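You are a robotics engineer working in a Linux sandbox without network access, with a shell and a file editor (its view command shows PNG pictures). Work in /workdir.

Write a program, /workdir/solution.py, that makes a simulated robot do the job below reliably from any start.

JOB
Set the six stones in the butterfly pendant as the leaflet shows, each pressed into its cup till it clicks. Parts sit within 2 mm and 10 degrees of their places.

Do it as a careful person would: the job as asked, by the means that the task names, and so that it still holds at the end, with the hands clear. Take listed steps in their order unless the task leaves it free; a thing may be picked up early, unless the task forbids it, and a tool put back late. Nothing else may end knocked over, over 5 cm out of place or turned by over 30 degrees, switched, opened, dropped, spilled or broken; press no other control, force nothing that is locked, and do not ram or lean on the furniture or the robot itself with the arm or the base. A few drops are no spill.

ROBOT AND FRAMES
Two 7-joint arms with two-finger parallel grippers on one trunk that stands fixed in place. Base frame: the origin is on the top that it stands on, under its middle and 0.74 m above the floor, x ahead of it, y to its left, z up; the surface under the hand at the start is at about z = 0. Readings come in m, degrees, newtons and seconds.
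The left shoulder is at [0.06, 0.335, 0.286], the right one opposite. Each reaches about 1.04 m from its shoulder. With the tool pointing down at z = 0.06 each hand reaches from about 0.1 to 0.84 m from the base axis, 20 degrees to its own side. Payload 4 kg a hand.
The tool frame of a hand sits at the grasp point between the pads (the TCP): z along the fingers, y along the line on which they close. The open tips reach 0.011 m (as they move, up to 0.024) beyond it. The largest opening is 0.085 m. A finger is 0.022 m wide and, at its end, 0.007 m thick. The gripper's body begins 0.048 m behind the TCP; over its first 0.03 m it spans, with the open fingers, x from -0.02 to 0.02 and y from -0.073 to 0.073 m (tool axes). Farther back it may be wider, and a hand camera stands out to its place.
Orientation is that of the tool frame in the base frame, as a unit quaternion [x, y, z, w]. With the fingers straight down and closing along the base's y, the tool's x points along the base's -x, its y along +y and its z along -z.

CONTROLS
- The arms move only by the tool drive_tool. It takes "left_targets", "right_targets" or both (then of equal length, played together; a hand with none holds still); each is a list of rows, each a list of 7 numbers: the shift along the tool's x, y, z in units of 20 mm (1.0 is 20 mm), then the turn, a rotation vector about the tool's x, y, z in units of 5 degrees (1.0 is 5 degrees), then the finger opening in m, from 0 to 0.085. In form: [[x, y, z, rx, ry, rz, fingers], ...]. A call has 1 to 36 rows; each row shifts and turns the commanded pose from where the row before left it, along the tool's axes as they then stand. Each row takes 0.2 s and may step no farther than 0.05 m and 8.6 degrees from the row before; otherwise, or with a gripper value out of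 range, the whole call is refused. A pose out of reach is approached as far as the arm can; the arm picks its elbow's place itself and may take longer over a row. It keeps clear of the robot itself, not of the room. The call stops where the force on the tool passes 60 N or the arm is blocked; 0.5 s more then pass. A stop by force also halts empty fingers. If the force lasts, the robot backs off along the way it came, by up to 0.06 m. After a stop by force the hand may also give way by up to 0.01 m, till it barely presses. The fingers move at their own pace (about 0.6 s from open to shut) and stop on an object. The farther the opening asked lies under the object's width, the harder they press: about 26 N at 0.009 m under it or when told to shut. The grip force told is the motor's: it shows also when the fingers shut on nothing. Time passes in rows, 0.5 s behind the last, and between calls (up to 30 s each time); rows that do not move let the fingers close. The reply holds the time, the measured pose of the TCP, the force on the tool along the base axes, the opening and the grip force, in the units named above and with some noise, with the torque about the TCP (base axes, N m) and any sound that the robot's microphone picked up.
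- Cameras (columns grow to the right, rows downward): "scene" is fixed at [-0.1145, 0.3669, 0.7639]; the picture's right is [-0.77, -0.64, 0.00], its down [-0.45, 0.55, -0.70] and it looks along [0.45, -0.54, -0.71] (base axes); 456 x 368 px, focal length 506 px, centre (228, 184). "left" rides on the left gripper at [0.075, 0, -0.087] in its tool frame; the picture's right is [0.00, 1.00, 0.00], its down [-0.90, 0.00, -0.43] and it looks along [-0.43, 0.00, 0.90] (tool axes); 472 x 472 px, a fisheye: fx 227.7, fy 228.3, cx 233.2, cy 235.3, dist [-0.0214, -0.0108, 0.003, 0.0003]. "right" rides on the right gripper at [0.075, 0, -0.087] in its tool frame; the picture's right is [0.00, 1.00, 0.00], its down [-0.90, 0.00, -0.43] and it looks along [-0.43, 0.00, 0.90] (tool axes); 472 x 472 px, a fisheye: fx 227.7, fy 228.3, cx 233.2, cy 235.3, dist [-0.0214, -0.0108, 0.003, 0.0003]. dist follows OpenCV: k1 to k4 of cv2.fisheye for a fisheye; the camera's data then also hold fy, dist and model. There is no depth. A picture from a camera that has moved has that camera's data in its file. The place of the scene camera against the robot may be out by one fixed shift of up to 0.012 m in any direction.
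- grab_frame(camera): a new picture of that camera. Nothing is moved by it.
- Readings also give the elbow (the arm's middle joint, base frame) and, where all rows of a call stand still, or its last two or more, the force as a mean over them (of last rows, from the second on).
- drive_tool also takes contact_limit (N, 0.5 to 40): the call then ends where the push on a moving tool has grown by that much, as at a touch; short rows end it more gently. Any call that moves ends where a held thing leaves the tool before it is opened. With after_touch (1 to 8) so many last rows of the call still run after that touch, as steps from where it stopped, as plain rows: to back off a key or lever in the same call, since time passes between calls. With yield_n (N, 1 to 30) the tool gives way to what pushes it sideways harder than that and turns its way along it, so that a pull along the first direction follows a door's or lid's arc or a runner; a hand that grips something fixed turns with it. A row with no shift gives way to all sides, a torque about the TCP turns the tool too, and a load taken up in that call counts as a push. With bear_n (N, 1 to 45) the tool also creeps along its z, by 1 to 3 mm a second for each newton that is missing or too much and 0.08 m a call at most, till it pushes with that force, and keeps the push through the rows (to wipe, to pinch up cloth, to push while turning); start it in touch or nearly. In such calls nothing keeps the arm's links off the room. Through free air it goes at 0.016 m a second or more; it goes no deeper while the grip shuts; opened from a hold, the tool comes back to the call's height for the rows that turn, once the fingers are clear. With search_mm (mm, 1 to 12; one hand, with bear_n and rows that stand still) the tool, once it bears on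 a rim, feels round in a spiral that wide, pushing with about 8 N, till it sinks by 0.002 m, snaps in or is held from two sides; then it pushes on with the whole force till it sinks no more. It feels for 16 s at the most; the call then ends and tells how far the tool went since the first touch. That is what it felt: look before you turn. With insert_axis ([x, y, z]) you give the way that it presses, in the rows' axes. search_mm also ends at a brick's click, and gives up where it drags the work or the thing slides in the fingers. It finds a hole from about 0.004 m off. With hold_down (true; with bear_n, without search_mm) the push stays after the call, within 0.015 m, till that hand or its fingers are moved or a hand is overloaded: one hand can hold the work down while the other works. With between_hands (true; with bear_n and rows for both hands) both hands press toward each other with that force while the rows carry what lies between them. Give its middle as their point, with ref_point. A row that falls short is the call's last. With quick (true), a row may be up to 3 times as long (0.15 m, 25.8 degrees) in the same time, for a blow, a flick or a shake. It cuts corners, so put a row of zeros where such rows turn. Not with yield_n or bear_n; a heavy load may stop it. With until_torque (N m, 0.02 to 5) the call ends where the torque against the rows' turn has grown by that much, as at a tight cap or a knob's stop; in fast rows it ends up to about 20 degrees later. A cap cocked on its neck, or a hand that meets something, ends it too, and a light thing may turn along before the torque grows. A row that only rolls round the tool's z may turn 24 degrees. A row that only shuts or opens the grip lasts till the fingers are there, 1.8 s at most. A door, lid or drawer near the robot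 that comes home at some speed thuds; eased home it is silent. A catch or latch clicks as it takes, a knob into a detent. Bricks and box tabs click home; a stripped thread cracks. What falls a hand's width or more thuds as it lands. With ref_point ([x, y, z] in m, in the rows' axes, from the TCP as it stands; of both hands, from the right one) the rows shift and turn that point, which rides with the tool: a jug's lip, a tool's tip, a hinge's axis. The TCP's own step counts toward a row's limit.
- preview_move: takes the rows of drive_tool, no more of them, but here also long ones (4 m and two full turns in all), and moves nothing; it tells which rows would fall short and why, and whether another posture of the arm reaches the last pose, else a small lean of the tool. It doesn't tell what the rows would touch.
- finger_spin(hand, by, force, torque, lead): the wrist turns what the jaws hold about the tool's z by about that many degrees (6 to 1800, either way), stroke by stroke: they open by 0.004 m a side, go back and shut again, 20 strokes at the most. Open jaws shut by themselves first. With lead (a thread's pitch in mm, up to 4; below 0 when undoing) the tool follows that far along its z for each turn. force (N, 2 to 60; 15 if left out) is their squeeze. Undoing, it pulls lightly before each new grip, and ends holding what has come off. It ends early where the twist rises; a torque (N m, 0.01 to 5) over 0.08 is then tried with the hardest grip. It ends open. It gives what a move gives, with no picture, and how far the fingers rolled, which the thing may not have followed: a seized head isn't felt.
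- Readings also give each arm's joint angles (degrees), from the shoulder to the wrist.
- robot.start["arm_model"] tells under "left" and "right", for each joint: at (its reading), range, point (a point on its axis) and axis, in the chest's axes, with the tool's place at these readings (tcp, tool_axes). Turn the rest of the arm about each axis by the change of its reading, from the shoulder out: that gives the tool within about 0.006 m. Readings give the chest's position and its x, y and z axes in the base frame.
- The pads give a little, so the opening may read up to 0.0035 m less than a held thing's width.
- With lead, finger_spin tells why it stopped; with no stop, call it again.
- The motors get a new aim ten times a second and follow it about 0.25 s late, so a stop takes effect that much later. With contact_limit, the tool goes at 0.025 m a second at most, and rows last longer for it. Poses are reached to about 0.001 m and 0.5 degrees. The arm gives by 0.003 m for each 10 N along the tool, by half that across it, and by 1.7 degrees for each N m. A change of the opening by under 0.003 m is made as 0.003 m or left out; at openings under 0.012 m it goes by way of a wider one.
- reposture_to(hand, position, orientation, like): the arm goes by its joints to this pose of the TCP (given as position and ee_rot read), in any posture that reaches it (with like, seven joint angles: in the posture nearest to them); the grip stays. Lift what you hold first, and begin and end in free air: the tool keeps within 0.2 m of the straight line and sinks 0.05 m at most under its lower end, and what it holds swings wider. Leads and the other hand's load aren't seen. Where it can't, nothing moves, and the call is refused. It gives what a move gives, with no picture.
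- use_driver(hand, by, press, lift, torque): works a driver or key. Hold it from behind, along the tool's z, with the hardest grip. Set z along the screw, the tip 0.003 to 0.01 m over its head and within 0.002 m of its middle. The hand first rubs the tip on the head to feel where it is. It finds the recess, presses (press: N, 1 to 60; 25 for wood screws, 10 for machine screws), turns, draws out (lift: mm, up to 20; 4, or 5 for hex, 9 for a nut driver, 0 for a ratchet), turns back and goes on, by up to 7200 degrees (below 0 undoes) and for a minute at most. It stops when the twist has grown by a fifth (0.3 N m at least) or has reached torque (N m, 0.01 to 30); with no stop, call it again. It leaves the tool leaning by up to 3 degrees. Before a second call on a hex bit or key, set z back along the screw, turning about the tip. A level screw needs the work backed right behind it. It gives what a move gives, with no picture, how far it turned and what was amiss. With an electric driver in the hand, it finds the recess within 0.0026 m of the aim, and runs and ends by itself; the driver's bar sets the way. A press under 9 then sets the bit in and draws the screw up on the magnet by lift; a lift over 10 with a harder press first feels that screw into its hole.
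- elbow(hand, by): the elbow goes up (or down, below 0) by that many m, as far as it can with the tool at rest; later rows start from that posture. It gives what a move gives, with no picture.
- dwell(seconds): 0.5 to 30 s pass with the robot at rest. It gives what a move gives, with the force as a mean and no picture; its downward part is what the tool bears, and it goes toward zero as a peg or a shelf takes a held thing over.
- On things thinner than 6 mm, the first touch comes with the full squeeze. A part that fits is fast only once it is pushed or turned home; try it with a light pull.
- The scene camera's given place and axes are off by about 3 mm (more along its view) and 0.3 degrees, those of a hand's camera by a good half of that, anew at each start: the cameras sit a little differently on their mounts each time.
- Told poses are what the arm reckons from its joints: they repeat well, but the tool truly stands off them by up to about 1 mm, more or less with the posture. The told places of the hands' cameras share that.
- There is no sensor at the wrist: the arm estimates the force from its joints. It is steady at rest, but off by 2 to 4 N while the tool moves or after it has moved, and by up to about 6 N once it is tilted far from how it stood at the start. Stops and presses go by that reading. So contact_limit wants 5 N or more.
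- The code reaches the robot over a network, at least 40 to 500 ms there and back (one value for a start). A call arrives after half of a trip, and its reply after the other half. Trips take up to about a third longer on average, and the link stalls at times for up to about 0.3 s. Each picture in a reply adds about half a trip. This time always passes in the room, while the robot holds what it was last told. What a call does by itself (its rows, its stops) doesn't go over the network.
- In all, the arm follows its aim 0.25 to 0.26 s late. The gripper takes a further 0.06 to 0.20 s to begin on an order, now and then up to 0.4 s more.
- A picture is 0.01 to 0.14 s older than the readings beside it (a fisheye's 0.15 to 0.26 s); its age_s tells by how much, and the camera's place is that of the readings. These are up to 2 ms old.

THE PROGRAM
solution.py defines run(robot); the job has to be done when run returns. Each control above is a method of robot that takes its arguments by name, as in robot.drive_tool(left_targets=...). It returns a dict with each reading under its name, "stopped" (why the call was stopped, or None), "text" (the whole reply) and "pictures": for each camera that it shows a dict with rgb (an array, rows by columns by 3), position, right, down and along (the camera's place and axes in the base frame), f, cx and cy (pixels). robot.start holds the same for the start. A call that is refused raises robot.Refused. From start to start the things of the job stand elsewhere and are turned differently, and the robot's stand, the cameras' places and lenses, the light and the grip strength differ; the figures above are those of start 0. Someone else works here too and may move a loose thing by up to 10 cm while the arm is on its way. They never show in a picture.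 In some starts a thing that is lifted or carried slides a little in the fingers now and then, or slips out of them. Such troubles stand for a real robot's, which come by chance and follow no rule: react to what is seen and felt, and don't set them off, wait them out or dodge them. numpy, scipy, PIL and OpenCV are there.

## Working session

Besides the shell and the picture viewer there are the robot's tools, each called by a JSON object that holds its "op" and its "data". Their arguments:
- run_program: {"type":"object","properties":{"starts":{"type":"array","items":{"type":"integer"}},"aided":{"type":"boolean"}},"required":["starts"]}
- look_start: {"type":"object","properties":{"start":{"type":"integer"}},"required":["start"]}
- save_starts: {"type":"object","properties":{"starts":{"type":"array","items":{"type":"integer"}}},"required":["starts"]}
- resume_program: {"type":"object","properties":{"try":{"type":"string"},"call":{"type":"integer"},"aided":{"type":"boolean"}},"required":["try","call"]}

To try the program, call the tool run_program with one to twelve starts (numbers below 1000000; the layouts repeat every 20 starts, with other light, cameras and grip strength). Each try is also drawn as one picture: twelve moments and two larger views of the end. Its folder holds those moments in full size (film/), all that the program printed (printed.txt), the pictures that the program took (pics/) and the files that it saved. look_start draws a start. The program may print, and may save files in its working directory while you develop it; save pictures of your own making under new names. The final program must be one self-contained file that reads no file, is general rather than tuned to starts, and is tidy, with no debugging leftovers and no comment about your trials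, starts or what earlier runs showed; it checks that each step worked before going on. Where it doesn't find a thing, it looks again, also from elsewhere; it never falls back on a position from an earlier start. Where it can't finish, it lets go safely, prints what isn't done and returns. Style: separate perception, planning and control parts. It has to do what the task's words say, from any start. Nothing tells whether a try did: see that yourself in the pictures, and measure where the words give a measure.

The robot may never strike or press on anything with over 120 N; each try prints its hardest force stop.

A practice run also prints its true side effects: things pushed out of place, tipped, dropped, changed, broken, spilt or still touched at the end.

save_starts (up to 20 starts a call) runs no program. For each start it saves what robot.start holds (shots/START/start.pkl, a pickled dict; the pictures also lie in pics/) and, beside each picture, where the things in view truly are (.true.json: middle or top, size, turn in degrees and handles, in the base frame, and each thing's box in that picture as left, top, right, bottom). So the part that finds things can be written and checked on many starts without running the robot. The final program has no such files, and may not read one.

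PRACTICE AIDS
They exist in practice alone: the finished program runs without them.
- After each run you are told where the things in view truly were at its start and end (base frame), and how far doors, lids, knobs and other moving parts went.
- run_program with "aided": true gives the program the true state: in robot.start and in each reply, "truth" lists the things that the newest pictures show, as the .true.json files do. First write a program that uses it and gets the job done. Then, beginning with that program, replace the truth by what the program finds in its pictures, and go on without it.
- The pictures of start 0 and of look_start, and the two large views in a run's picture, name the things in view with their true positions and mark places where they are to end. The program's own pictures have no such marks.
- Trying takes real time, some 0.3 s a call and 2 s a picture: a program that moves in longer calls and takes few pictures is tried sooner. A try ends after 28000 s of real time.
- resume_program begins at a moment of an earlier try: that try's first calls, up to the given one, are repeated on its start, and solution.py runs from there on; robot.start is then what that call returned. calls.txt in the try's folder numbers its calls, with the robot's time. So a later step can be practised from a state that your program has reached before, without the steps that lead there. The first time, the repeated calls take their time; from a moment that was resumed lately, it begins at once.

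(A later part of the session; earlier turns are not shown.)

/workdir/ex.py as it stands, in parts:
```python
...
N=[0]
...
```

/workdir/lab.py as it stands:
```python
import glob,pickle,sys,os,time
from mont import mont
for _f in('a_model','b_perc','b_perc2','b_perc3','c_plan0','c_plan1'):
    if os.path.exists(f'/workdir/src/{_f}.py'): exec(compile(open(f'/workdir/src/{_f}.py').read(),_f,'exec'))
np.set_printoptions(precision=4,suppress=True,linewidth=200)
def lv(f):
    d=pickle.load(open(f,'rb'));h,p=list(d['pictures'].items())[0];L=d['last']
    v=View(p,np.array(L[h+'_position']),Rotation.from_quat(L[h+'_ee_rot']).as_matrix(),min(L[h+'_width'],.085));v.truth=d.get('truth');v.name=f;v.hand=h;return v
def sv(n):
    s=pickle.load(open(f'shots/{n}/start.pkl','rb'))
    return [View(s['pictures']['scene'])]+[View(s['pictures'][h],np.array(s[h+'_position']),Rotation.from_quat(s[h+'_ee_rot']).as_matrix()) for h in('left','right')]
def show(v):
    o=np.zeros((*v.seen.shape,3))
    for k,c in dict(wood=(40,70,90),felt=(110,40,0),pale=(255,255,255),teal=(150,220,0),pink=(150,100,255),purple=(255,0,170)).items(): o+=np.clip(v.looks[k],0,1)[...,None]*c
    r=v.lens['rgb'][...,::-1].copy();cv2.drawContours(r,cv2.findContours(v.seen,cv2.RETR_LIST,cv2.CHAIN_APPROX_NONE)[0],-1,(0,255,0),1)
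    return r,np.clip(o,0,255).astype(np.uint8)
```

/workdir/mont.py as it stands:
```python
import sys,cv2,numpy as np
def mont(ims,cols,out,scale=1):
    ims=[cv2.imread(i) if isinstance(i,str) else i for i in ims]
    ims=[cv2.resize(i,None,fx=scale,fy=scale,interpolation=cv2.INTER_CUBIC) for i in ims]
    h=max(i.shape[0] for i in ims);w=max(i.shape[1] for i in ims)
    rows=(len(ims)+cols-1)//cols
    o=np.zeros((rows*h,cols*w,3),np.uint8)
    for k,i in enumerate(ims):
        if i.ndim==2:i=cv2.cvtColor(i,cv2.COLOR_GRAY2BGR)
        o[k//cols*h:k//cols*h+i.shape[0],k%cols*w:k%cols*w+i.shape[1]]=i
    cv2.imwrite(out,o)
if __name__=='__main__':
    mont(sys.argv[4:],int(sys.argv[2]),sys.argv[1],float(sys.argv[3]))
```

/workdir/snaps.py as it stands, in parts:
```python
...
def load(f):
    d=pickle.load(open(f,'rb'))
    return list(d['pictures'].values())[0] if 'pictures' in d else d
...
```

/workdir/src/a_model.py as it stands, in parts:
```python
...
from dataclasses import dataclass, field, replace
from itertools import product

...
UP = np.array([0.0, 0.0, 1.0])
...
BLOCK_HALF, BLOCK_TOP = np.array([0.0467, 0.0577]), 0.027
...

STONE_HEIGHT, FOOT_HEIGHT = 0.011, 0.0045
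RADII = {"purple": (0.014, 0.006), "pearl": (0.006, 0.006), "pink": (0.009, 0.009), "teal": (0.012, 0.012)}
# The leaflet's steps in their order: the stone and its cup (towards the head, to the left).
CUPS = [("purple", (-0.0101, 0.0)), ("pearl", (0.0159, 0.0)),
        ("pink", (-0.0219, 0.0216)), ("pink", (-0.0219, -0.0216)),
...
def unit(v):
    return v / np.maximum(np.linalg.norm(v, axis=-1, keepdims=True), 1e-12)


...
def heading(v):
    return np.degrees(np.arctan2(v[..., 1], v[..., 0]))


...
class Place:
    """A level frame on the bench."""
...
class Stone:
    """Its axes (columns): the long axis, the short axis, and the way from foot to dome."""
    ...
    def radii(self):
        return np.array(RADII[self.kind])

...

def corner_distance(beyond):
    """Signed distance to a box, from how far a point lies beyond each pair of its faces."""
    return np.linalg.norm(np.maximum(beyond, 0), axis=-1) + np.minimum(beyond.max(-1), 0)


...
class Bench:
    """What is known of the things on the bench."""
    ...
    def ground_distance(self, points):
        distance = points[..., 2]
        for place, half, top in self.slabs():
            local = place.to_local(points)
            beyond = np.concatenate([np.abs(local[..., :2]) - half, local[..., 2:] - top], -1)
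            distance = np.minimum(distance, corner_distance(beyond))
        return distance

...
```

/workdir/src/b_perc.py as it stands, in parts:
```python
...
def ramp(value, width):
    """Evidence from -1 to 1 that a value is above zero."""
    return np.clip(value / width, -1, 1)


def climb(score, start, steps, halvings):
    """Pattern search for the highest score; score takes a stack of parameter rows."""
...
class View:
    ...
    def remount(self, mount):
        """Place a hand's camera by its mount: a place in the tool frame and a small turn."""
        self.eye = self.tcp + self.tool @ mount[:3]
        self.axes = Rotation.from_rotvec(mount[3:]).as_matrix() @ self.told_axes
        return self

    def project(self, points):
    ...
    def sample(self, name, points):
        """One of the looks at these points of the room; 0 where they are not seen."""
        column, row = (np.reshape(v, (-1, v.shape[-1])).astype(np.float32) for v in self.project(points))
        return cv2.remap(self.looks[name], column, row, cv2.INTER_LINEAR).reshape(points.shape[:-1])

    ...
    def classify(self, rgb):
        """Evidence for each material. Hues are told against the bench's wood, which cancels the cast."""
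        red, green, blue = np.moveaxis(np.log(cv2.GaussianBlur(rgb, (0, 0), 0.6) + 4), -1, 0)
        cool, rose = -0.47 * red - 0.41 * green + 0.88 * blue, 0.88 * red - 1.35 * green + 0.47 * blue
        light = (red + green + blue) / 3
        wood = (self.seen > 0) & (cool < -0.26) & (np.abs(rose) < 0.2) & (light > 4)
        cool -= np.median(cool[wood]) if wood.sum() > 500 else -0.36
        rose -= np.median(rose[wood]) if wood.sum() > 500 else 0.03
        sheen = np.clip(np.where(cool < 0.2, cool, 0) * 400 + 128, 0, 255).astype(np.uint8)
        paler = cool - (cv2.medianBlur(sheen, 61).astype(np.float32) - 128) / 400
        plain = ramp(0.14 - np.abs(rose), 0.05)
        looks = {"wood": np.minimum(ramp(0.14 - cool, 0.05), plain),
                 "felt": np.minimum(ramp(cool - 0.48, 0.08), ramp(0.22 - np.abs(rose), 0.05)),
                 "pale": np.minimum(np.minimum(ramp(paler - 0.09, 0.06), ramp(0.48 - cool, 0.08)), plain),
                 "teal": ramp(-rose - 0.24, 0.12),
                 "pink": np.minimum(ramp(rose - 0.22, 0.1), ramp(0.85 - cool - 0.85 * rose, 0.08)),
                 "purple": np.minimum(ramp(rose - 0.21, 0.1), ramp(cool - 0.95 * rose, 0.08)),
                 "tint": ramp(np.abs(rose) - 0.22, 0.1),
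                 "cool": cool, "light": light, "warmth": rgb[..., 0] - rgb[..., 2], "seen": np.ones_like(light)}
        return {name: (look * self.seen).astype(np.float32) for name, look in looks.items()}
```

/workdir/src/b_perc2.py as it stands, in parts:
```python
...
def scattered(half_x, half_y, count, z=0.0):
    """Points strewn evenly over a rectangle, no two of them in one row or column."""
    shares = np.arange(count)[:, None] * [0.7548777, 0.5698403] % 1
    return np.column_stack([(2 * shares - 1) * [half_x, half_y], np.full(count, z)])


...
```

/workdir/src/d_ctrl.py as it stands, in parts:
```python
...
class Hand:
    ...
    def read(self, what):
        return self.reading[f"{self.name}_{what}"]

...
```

```bash
cd /workdir && python3 - <<'EOF'
s=open('src/a_model.py').read()
a=s.index('CUPS = [');b=s.index('SIDE = ')
s=s[:a]+'''CUPS = [("purple", (-0.0099, 0.0)), ("pearl", (0.0158, 0.0)),
        ("pink", (-0.0218, 0.0215)), ("pink", (-0.0218, -0.0215)),
        ("teal", (0.0091, 0.0269)), ("teal", (0.0091, -0.0269))]

'''+s[b:]
s=s.replace("STONE_HEIGHT, FOOT_HEIGHT = 0.011, 0.0045","STONE_HEIGHT, FOOT_HEIGHT, WALL_HEIGHT = 0.011, 0.0045, 0.0085")
s=s.replace("from itertools import product","from functools import lru_cache\nfrom itertools import product")
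s=s.replace('''def corner_distance(beyond):''','''@lru_cache
def stone_facets(kind, spacing):
    """A stone's surface in small facets: their middles, their normals times their areas, and
    which of them belong to the coloured top and not to the silver foot."""
    long, short = RADII[kind]
    arc = np.linspace(0, np.pi / 2, int(long / spacing) + 3)[1:]
    profile = np.array(
        [(share, 0) for share in np.linspace(0, 1, int(long / spacing) + 2)]
        + [(1, z) for z in np.linspace(0, FOOT_HEIGHT, int(FOOT_HEIGHT / spacing) + 2)[1:]]
        + [(1, z) for z in np.linspace(FOOT_HEIGHT, WALL_HEIGHT, int(FOOT_HEIGHT / spacing) + 2)[1:]]
        + list(zip(np.cos(arc), WALL_HEIGHT + (STONE_HEIGHT - WALL_HEIGHT) * np.sin(arc))))
    angle = np.linspace(0, 2 * np.pi, int(2 * (long + short) / spacing))
    mesh = np.stack(np.broadcast_arrays(profile[:, :1] * long * np.cos(angle), profile[:, :1] * short * np.sin(angle),
                                        profile[:, 1:] - STONE_HEIGHT / 2), -1)
    middles = ((mesh[1:, 1:] + mesh[1:, :-1] + mesh[:-1, 1:] + mesh[:-1, :-1]) / 4).reshape(-1, 3)
    areas = np.cross(mesh[1:, 1:] - mesh[:-1, :-1], mesh[1:, :-1] - mesh[:-1, 1:]).reshape(-1, 3) / 2
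    return middles, areas, middles[:, 2] > FOOT_HEIGHT - STONE_HEIGHT / 2


def corner_distance(beyond):''')
open('src/a_model.py','w').write(s)
EOF
cat > src/b_perc3.py <<'EOF'


def stone_evidence(views, kind, centres, axes, spacing, on_wood):
    """How much of the views (in square millimetres each) a stone explains in each of these poses.

    The foot is a mirror and the pearl nearly so: they look pale where they show the ceiling."""
    middles, areas, top = stone_facets(kind, spacing)
    turned = np.swapaxes(axes, -1, -2)
    points, areas = middles @ turned + centres[:, None], areas @ turned * 1e6
    normals, total = unit(areas), 0
    for view in views:
        sight = unit(view.eye - centres)[:, None]
        facing = (normals * sight).sum(-1)
        skyward = np.clip(0.5 + 2 * (2 * facing * normals[..., 2] - sight[..., 2]), 0, 1)
        pale = view.sample("pale", points)
        if kind == "pearl":
            grey = PG * ramp(view.sample("cool", points) - PU, 0.1) * (pale > 0)
            look = np.where(top, (pale - grey) * (np.maximum(skyward, PW) if on_wood else 1), (pale + grey) * skyward)
        else:
            look = np.where(top, view.sample(kind, points), FW * pale * skyward)
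        total += (look * np.maximum((areas * sight).sum(-1), 0)).sum(-1)
    return total / len(views)


PG, PU, PW, FW = 0.5, 0.25, 0.2, 0.7


def stone_axes(lean, tilt, spin):
    """Axes of a stone that is spun about its own axis and tilted towards a heading."""
    return Rotation.from_euler("ZYZ", np.stack([lean, tilt, spin], -1), degrees=True).as_matrix()


def resting_height(kind, axes):
    """How high a stone's middle lies over a level surface that it touches."""
    middles = stone_facets(kind, 0.001)[0]
    return -(middles @ axes[..., 2, :, None])[..., 0].min(-1)


def fit_stone(views, bench, kind, near, reach=0.006):
    """The pose that explains the views best for a stone near a point, and its evidence."""
    oval = RADII[kind][0] != RADII[kind][1]
    floor = float(bench.floor(near))
    around = near + scattered(0.02, 0.02, 200)
    floors = np.unique(bench.floor(around))
    propped = len(floors) > 1 or floor > BLOCK_TOP or any(
        0.008 < np.linalg.norm(other.centre - near) < max(RADII[kind]) + other.radii.max() for other in bench.loose)

    def fitted(orientations, level, free):
        """Rows of x, y, z, a turn about z and a tip about x and y, on top of each orientation."""
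        def poses(trials, start):
            axes = Rotation.from_rotvec(trials[:, 3:], degrees=True).as_matrix() @ start
            return trials[:, :3], axes

        def score(trials, start, spacing):
            centres, axes = poses(trials, start)
            value = stone_evidence(views, kind, centres, axes, spacing, level == 0)
            if free:
                points = stone_facets(kind, 0.002)[0] @ np.swapaxes(axes, -1, -2) + centres[:, None]
                gap = np.abs(bench.ground_distance(points).min(-1))
                value -= np.prod(RADII[kind]) * 1e6 * 0.15 * np.clip(gap / 0.001 - 0.5, 0, None)
            return value

        shifts = np.array(list(product(np.arange(-reach, reach + 1e-6, 0.003), repeat=2)))
        rough = []
        for start in orientations:
            trials = np.zeros((len(shifts), 6))
            trials[:, :2], trials[:, 2] = near[:2] + shifts, level + resting_height(kind, start)
            scores = stone_evidence(views, kind, trials[:, :3], start[None], 0.002, level == 0)
            rough.append((scores.max(), trials[scores.argmax()], start))
        results = []
        for _, trial, start in sorted(rough, key=lambda entry: -entry[0])[:3]:
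            turns = oval or abs(start[2, 2]) < 0.99
            steps = np.array([0.001, 0.001, 0.001 * free, 6 * free, 6 * free, 6 * turns])
            trial, _ = climb(lambda trials: score(trials, start, 0.002), trial, steps, 2)
            trial, value = climb(lambda trials: score(trials, start, 0.001), trial, steps / 3, 3)
            centres, axes = poses(trial[None], start)
            results.append((value, Stone(kind, centres[0], axes[0])))
        return max(results, key=lambda entry: entry[0])

    def orientations(leans, tilts, spins):
        return stone_axes(*np.array(list(product(leans, tilts, spins)), float).T)

    compass = range(0, 360, 30)
    options = []
    for level in floors:
        for tilt in (0, 90, 180):
            leans = compass if tilt == 90 else compass[:6] if oval else (0,)
            options.append(fitted(orientations(leans, (tilt,), (90,)), level, False))
    if propped:
        value, stone = fitted(orientations(compass, (25, 55, 135), (0, 45, 90, 135) if oval else (0,)), floors[0], True)
        options.append((value - 0.06 * abs(value), stone))
    fit_stone.last = options
    value, stone = max(options, key=lambda entry: entry[0])
    return stone, value
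EOF
cat > t7.py <<'EOF'
from lab import *
import lab,collections
CAL=pickle.load(open('cal.pkl','rb'))
def groups(pat='*'):
    for (run,h),(o,yaw,m) in CAL.items():
        G=collections.defaultdict(list)
        for f in sorted(glob.glob(f'{run}/snap_*_{pat}[0-9]_{h}.pkl')): G[f.split('_')[-2]].append(f)
        for n,F in G.items():
            V=[lv(f).remount(m) for f in F];k=n[:-1];B=Place(o,yaw)
            T=[t for t in V[-1].truth if t['name'].startswith({'pearl':'cream'}.get(k,k))]
            t=min(T,key=lambda t:sum(np.linalg.norm(np.array(t['centre'])-v.eye) for v in V))
            if run.endswith('t6') and n=='pink4': continue
            yield run,n,k,V,Bench(B,B,None),t
def overlay(v,s,n=200,half=.02):
    d=unit(s.centre-v.eye);r=unit(np.cross(d,UP));dn=np.cross(d,r);g=np.linspace(-half,half,n)
    u,w=v.project(s.centre+g[None,:,None]*r+g[:,None,None]*dn);im=cv2.remap(v.lens['rgb'],u,w,cv2.INTER_CUBIC)[...,::-1].copy()
    a=np.linspace(0,2*np.pi,40)
    for z,rho,c in((0,1,(0,255,255)),(FOOT_HEIGHT,1,(255,255,0)),(WALL_HEIGHT,1,(0,255,0)),(STONE_HEIGHT,.05,(0,0,255))):
        P=np.stack([rho*s.radii[0]*np.cos(a),rho*s.radii[1]*np.sin(a),a*0+z-STONE_HEIGHT/2],-1)@s.axes.T+s.centre-v.eye
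        P=P*(np.linalg.norm(s.centre-v.eye)/(P@d))[:,None]
        for x,y in zip(P@r,P@dn): cv2.circle(im,(int((x+half)/2/half*(n-1)+.5),int((y+half)/2/half*(n-1)+.5)),0,c,-1)
    return im
if __name__=='__main__':
  ims=[];R=[]
  for run,n,k,V,B,t in groups(sys.argv[1] if len(sys.argv)>1 else '*'):
    t0=time.time();s,e=fit_stone(V,B,k,np.array(t['centre'])+[.002,-.002,0]);R.append(s)
    print(run[-7:],n,'true',t['tilt'],t['yaw'],'| fit',round(s.tilt),round(heading(s.axes[:,2])),round(heading(s.axes[:,1])),((s.centre-t['centre'])*1000).round(1),round(e),[(round(o[1].tilt),round(o[0])) for o in fit_stone.last],round(time.time()-t0,1))
    ims+=[overlay(v,s) for v in V]
  mont(ims,9,'v/a.png');pickle.dump([(s.kind,s.centre,s.axes) for s in R],open('v/fits.pkl','wb'))
EOF
python3 t7.py
```

```text
_start6 purple0 true 0 -150.0 | fit 0 0 -150 [-0.1 -0.2 -0.5] 177 [(0, 25), (90, -14), (180, -118), (0, 177), (90, 65), (180, -128), (6, 168)] 2.0
_start6 teal3 true 180 59.0 | fit 180 0 0 [ 0.5 -0.9 -0.5] 221 [(0, -161), (90, -73), (180, 221)] 0.3
_start6 pearl1 true 90 -90.0 | fit 0 0 180 [-0.7  0.3 -0.5] 86 [(0, 86), (90, 69), (180, 35)] 0.1
_start6 teal2 true 0 -123.0 | fit 0 0 180 [-0.5  0.4 -0.5] 374 [(0, 195), (90, 135), (180, -238), (0, 374), (90, 87), (180, -228), (2, 354)] 1.2
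_start6 pink5 true 0 -66.0 | fit 0 0 180 [ 0.2  0.1 -0.5] 182 [(0, 182), (90, 61), (180, -137)] 0.2
start13 pearl1 true 0 151.0 | fit 0 0 180 [ 0.   0.5 -0.5] 134 [(0, 62), (90, 59), (180, 60), (0, 134), (90, 105), (180, 53), (7, 104)] 0.6
start13 purple0 true 90 -83.0 | fit 90 7 142 [-0.7 -0.8 -0. ] 154 [(0, -1), (90, 154), (180, -9), (0, -97), (90, -38), (180, -78), (88, 153)] 2.5
start14 pearl1 true 0 -87.0 | fit 0 0 180 [ 1.1  0.8 -0.5] 82 [(0, 82), (90, 57), (180, 33), (0, -9), (90, -8), (180, -33), (3, 81)] 0.6
start14 teal3 true 53 -112.0 | fit 57 -1 90 [0.  1.3 0.3] 338 [(0, 262), (90, 193), (180, -196), (0, 204), (90, 76), (180, -189), (57, 338)] 0.9
start15 pearl1 true 0 -90.0 | fit 0 0 180 [-0.   0.4 -0.5] 129 [(0, 129), (90, 113), (180, 89)] 0.1
start15 pink4 true 60 -135.0 | fit 60 161 -105 [ 0.2 -0.2  0.2] 129 [(0, 8), (90, 74), (180, -84), (0, -29), (90, -20), (180, -111), (60, 129)] 0.8
start17 pearl1 true 0 -128.0 | fit 0 0 180 [ 1.8  0.  -0.5] 90 [(0, 90), (90, 61), (180, 33), (0, -16), (90, -11), (180, -36), (7, 86)] 0.5
start17 teal2 true 180 141.0 | fit 180 0 0 [ 0.6  0.2 -0.5] 221 [(0, -107), (90, -104), (180, 221)] 0.5
start18 pearl1 true 90 99.0 | fit 0 0 180 [-0.7  1.2 -0.5] 69 [(0, 69), (90, 64), (180, 31)] 0.1
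_start4 pearl1 true 0 -84.0 | fit 90 -179 -89 [ 0.6  0.  -0.1] 93 [(0, 92), (90, 93), (180, 78)] 0.1
_start4 teal2 true 39 54.0 | fit 42 -2 89 [ 0.1  0.  -1.1] 289 [(0, 189), (90, 89), (180, -211), (0, 114), (90, -11), (180, -218), (42, 289)] 1.2
_start4 teal3 true 35 178.0 | fit 38 1 74 [-0.5  0.1 -0.3] 294 [(0, 201), (90, 85), (180, -215), (0, 121), (90, -8), (180, -203), (38, 294)] 1.2
_start4 pink4 true 54 71.0 | fit 54 90 -178 [ 0.  -0.2  0.3] 189 [(0, 117), (90, 113), (180, -82), (0, 55), (90, 7), (180, -97), (54, 189)] 0.8
_start4 pink5 true 0 -146.0 | fit 0 0 180 [-0.1  0.  -0.5] 207 [(0, 207), (90, 67), (180, -140)] 0.3
```

View /workdir/v/a.png

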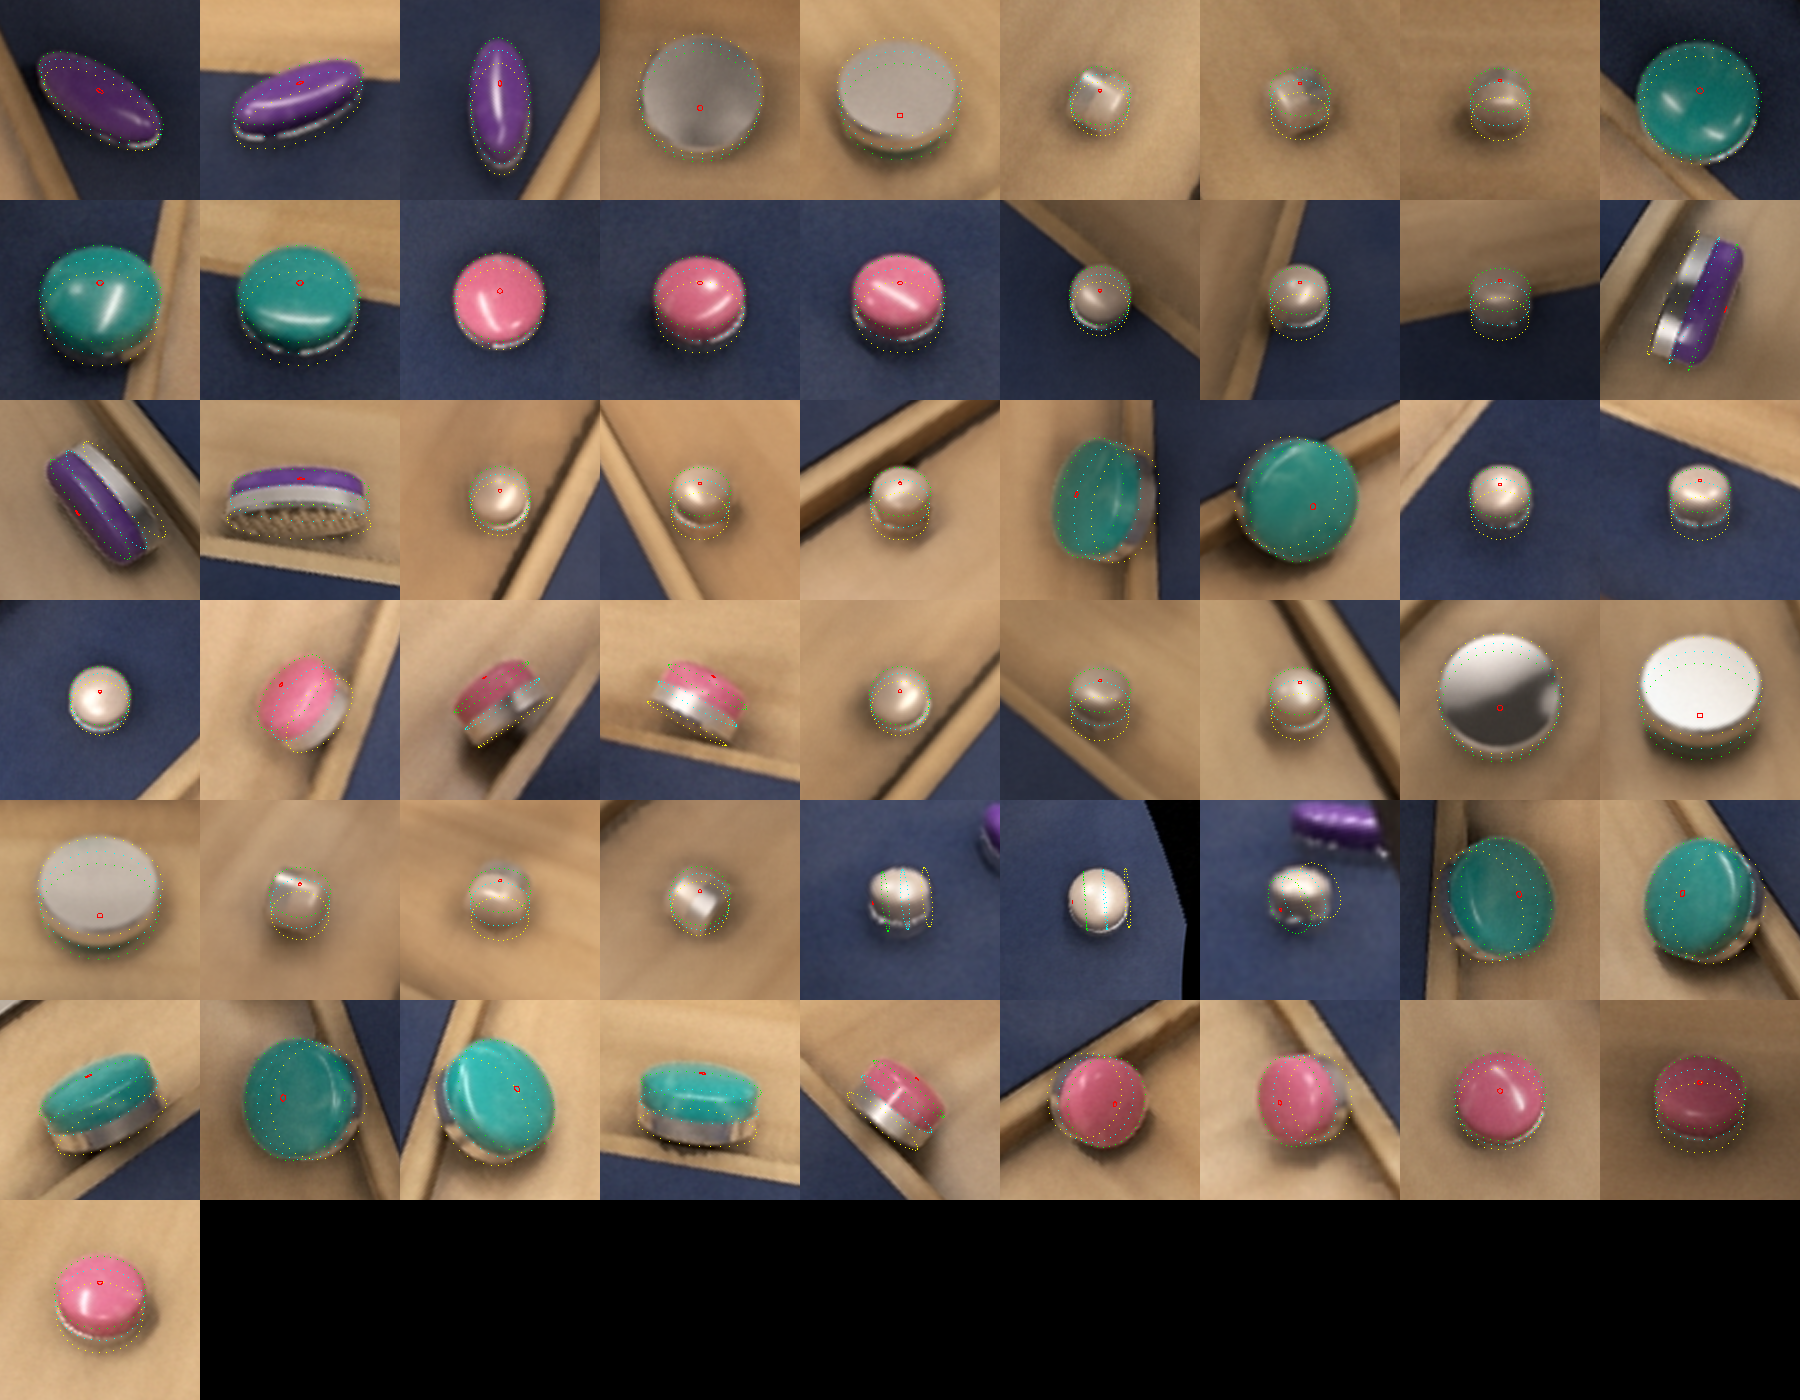

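```bash
cd /workdir && cat > t8.py <<'EOF'
from t7 import *
D=[]
for run,n,k,V,B,t in groups('pearl'):
    fit_stone(V,B,k,np.array(t['centre']))
    s=max([o for o in fit_stone.last if abs(o[1].tilt-t['tilt'])<1],key=lambda o:o[0])[1]
    print(run[-7:],t['tilt'],t['yaw'],round(heading(s.axes[:,2])))
    m,a,top=stone_facets(k,.0005);P=m@s.axes.T+s.centre;A=a@s.axes.T;N=unit(A)
    for v in V:
        sg=unit(v.eye-s.centre);f=N@sg;rz=2*f*N[:,2]-sg[2];ok=f>.35
        D.append(np.column_stack([top,rz,N[:,2],P[:,0]*0+(s.centre[2]<.01),P[:,0]*0+t['tilt'],v.sample('cool',P[None])[0],v.sample('light',P[None])[0]-np.median(v.looks['light'][v.looks['wood']>0]),A@sg])[ok])
D=np.concatenate(D)
for wood,tilt in((1,0),(1,90),(0,0)):
  for top in(1,0):
    o=''
    for lo in np.arange(-1,1,.25):
        d=D[(D[:,0]==top)&(D[:,3]==wood)&(D[:,4]==tilt)&(D[:,1]>lo)&(D[:,1]<=lo+.25)]
        o+=f' {np.average(d[:,5],weights=d[:,7]):.2f}±{d[:,5].std():.2f}/{np.average(d[:,6],weights=d[:,7]):+.1f}' if len(d)>20 else '        -      '
    print('wood' if wood else 'felt',tilt,'top ' if top else 'foot',o)
EOF
python3 t8.py
```

```text
_start6 90 -90.0 0
start13 0 151.0 0
start14 0 -87.0 0
start15 0 -90.0 0
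start17 0 -128.0 0
start18 90 99.0 10
_start4 0 -84.0 0
wood 0 top   0.02±0.08/-0.3 0.08±0.05/-0.4 0.08±0.06/-0.2 0.09±0.05/-0.2 0.12±0.05/-0.1 0.15±0.04/-0.0 0.17±0.04/+0.1 0.21±0.04/+0.2
wood 0 foot  -0.01±0.06/-0.4 0.02±0.04/-0.6        -              -              -              -              -              -      
wood 90 top   0.01±0.03/-0.4 0.06±0.03/-0.3 0.10±0.03/-0.1 0.12±0.03/-0.0 0.15±0.03/+0.0 0.17±0.03/+0.1 0.19±0.03/+0.1 0.22±0.03/+0.3
wood 90 foot  0.03±0.02/-0.2 0.05±0.02/-0.2 0.08±0.03/-0.1 0.12±0.03/-0.1 0.15±0.04/-0.1 0.19±0.05/-0.0 0.21±0.06/-0.0 0.26±0.05/+0.1
felt 0 top   0.24±0.08/-0.5 0.26±0.07/-0.5 0.29±0.08/-0.5 0.23±0.08/-0.3 0.23±0.07/-0.1 0.21±0.05/+0.0 0.21±0.04/+0.1 0.23±0.05/+0.2
felt 0 foot  0.48±0.13/-1.0 0.49±0.10/-0.9 0.57±0.09/-0.8        -              -              -              -              -      
```

```bash
cd /workdir && sed -i 's/"cool": cool, "light"/"rose": rose, "cool": cool, "light"/' src/b_perc.py && cat > t9.py <<'EOF'
from t7 import *
def rect(v,c,img,n=220,half=.011):
    d=unit(c-v.eye);r=unit(np.cross(d,UP));dn=np.cross(d,r);g=np.linspace(-half,half,n)
    u,w=v.project(c+g[None,:,None]*r+g[:,None,None]*dn);return cv2.remap(img,u,w,cv2.INTER_CUBIC)
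cm=lambda x:cv2.applyColorMap(np.clip(x*255,0,255).astype(np.uint8),cv2.COLORMAP_TURBO)
ims=[]
for run,n,k,V,B,t in groups('pearl'):
    if run[-2:] not in('t6','18','17'): continue
    fit_stone(V,B,k,np.array(t['centre']))
    s=max([o for o in fit_stone.last if abs(o[1].tilt-t['tilt'])<1],key=lambda o:o[0])[1]
    for v in V:
        ims.append(np.vstack([overlay(v,s,220,.011),cm(rect(v,s.centre,v.looks['cool'])/.4+.05),cm(rect(v,s.centre,v.looks['rose'])/.2+.5),cm((rect(v,s.centre,v.looks['light'])-4)/1.6)]))
mont(ims,9,'v/a.png')
EOF
python3 t9.py
```

```text
(no output)
```

View /workdir/v/a.png

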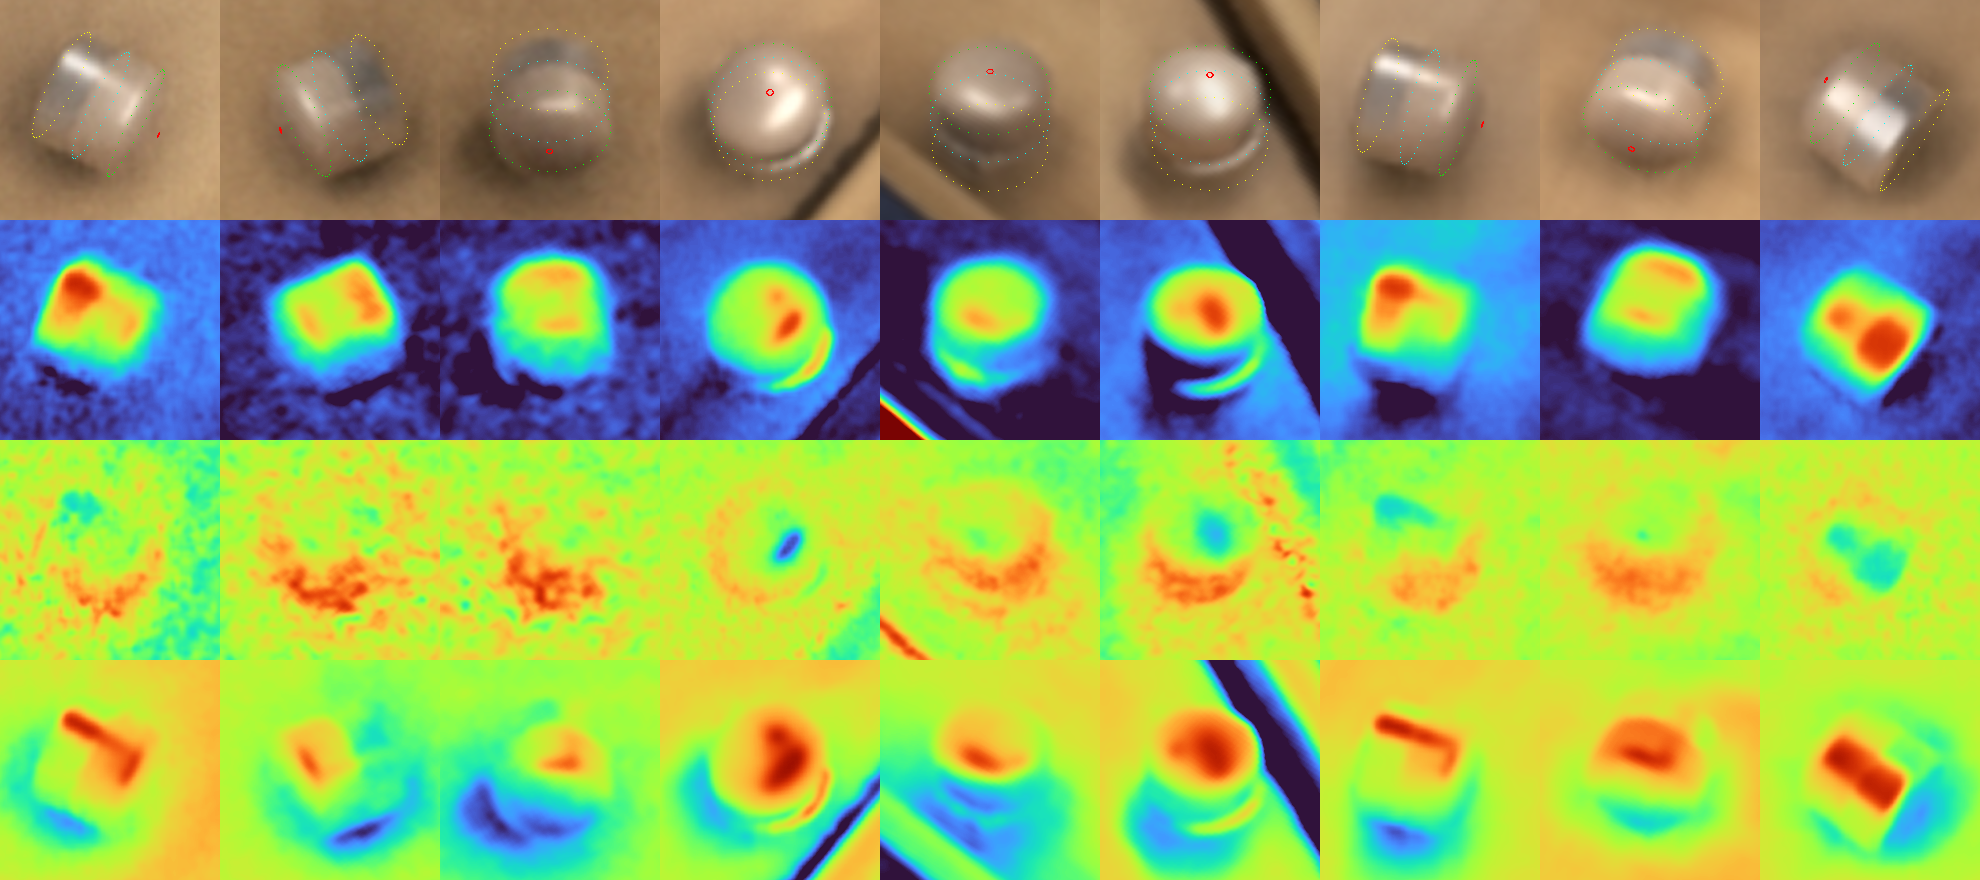

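```bash
cd /workdir && python3 - <<'EOF'
s=open('src/b_perc.py').read()
s=s.replace('''"rose": rose, "cool": cool, "light"''','''"rose": rose, "cool": np.where(cool < 0.4, paler, cool),
                 "grey": ramp(paler - 0.15 * (light - level) - 0.23, 0.06) * (paler > 0.14) * (cool < 0.45), "light"''')
s=s.replace('''        plain = ramp(''','''        level = cv2.medianBlur((np.clip(light + 0.75 * (cool > 0.48), 0, 6) * 40).astype(np.uint8), 61) / 40
        plain = ramp(''')
open('src/b_perc.py','w').write(s)
s=open('src/b_perc3.py').read()
a=s.index("        skyward = np.clip");b=s.index("        total += (look")
s=s[:a]+'''        rise = 2 * facing * normals[..., 2] - sight[..., 2]
        skyward = np.clip(0.5 + 2 * rise, 0, 1)
        if kind == "pearl":
            cool = view.sample("cool", points)
            if on_wood:
                expected = np.where(top, 0.125 + 0.1 * rise, 0.14 + 0.135 * rise)
            else:
                expected = np.where(top, 0.23, 0.52 - 0.24 * skyward)
            as_ground = np.minimum(np.minimum(np.abs(cool), np.clip(0.64 - cool, 0, None)), PC)
            look = (as_ground ** 2 - np.minimum(np.abs(cool - expected), PC) ** 2) / PC ** 2
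            look = look * view.sample("seen", points) + PG * view.sample("grey", points) * np.where(top, -1, 1)
        else:
            look = np.where(top, view.sample(kind, points), FW * view.sample("pale", points) * skyward)
'''+s[b:]
s=s.replace("PG, PU, PW, FW = 0.5, 0.25, 0.2, 0.7","PG, PC, FW = 0.3, 0.18, 0.7")
open('src/b_perc3.py','w').write(s)
EOF
python3 t7.py pearl
```

```text
_start6 pearl1 true 90 -90.0 | fit 0 0 180 [-0.8  0.3 -0.5] 81 [(0, 81), (90, 79), (180, 28)] 0.2
start13 pearl1 true 0 151.0 | fit 0 0 180 [-0.1  0.5 -0.5] 113 [(0, 8), (90, 19), (180, 2), (0, 113), (90, 73), (180, 16), (32, 87)] 0.5
start14 pearl1 true 0 -87.0 | fit 0 0 180 [ 1.2  0.5 -0.5] 76 [(0, 76), (90, 57), (180, 14), (0, -24), (90, -31), (180, -52), (10, 73)] 0.4
start15 pearl1 true 0 -90.0 | fit 0 0 180 [-0.1  0.5 -0.5] 139 [(0, 139), (90, 108), (180, 65)] 0.1
start17 pearl1 true 0 -128.0 | fit 0 0 180 [ 2.1  0.2 -0.5] 86 [(0, 86), (90, 63), (180, 19), (0, -36), (90, -38), (180, -60), (11, 82)] 0.5
start18 pearl1 true 90 99.0 | fit 90 5 163 [-0.1  1.  -0.1] 66 [(0, 65), (90, 66), (180, 16)] 0.1
_start4 pearl1 true 0 -84.0 | fit 0 0 180 [ 0.7  0.2 -0.5] 90 [(0, 90), (90, 88), (180, 71)] 0.1
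```

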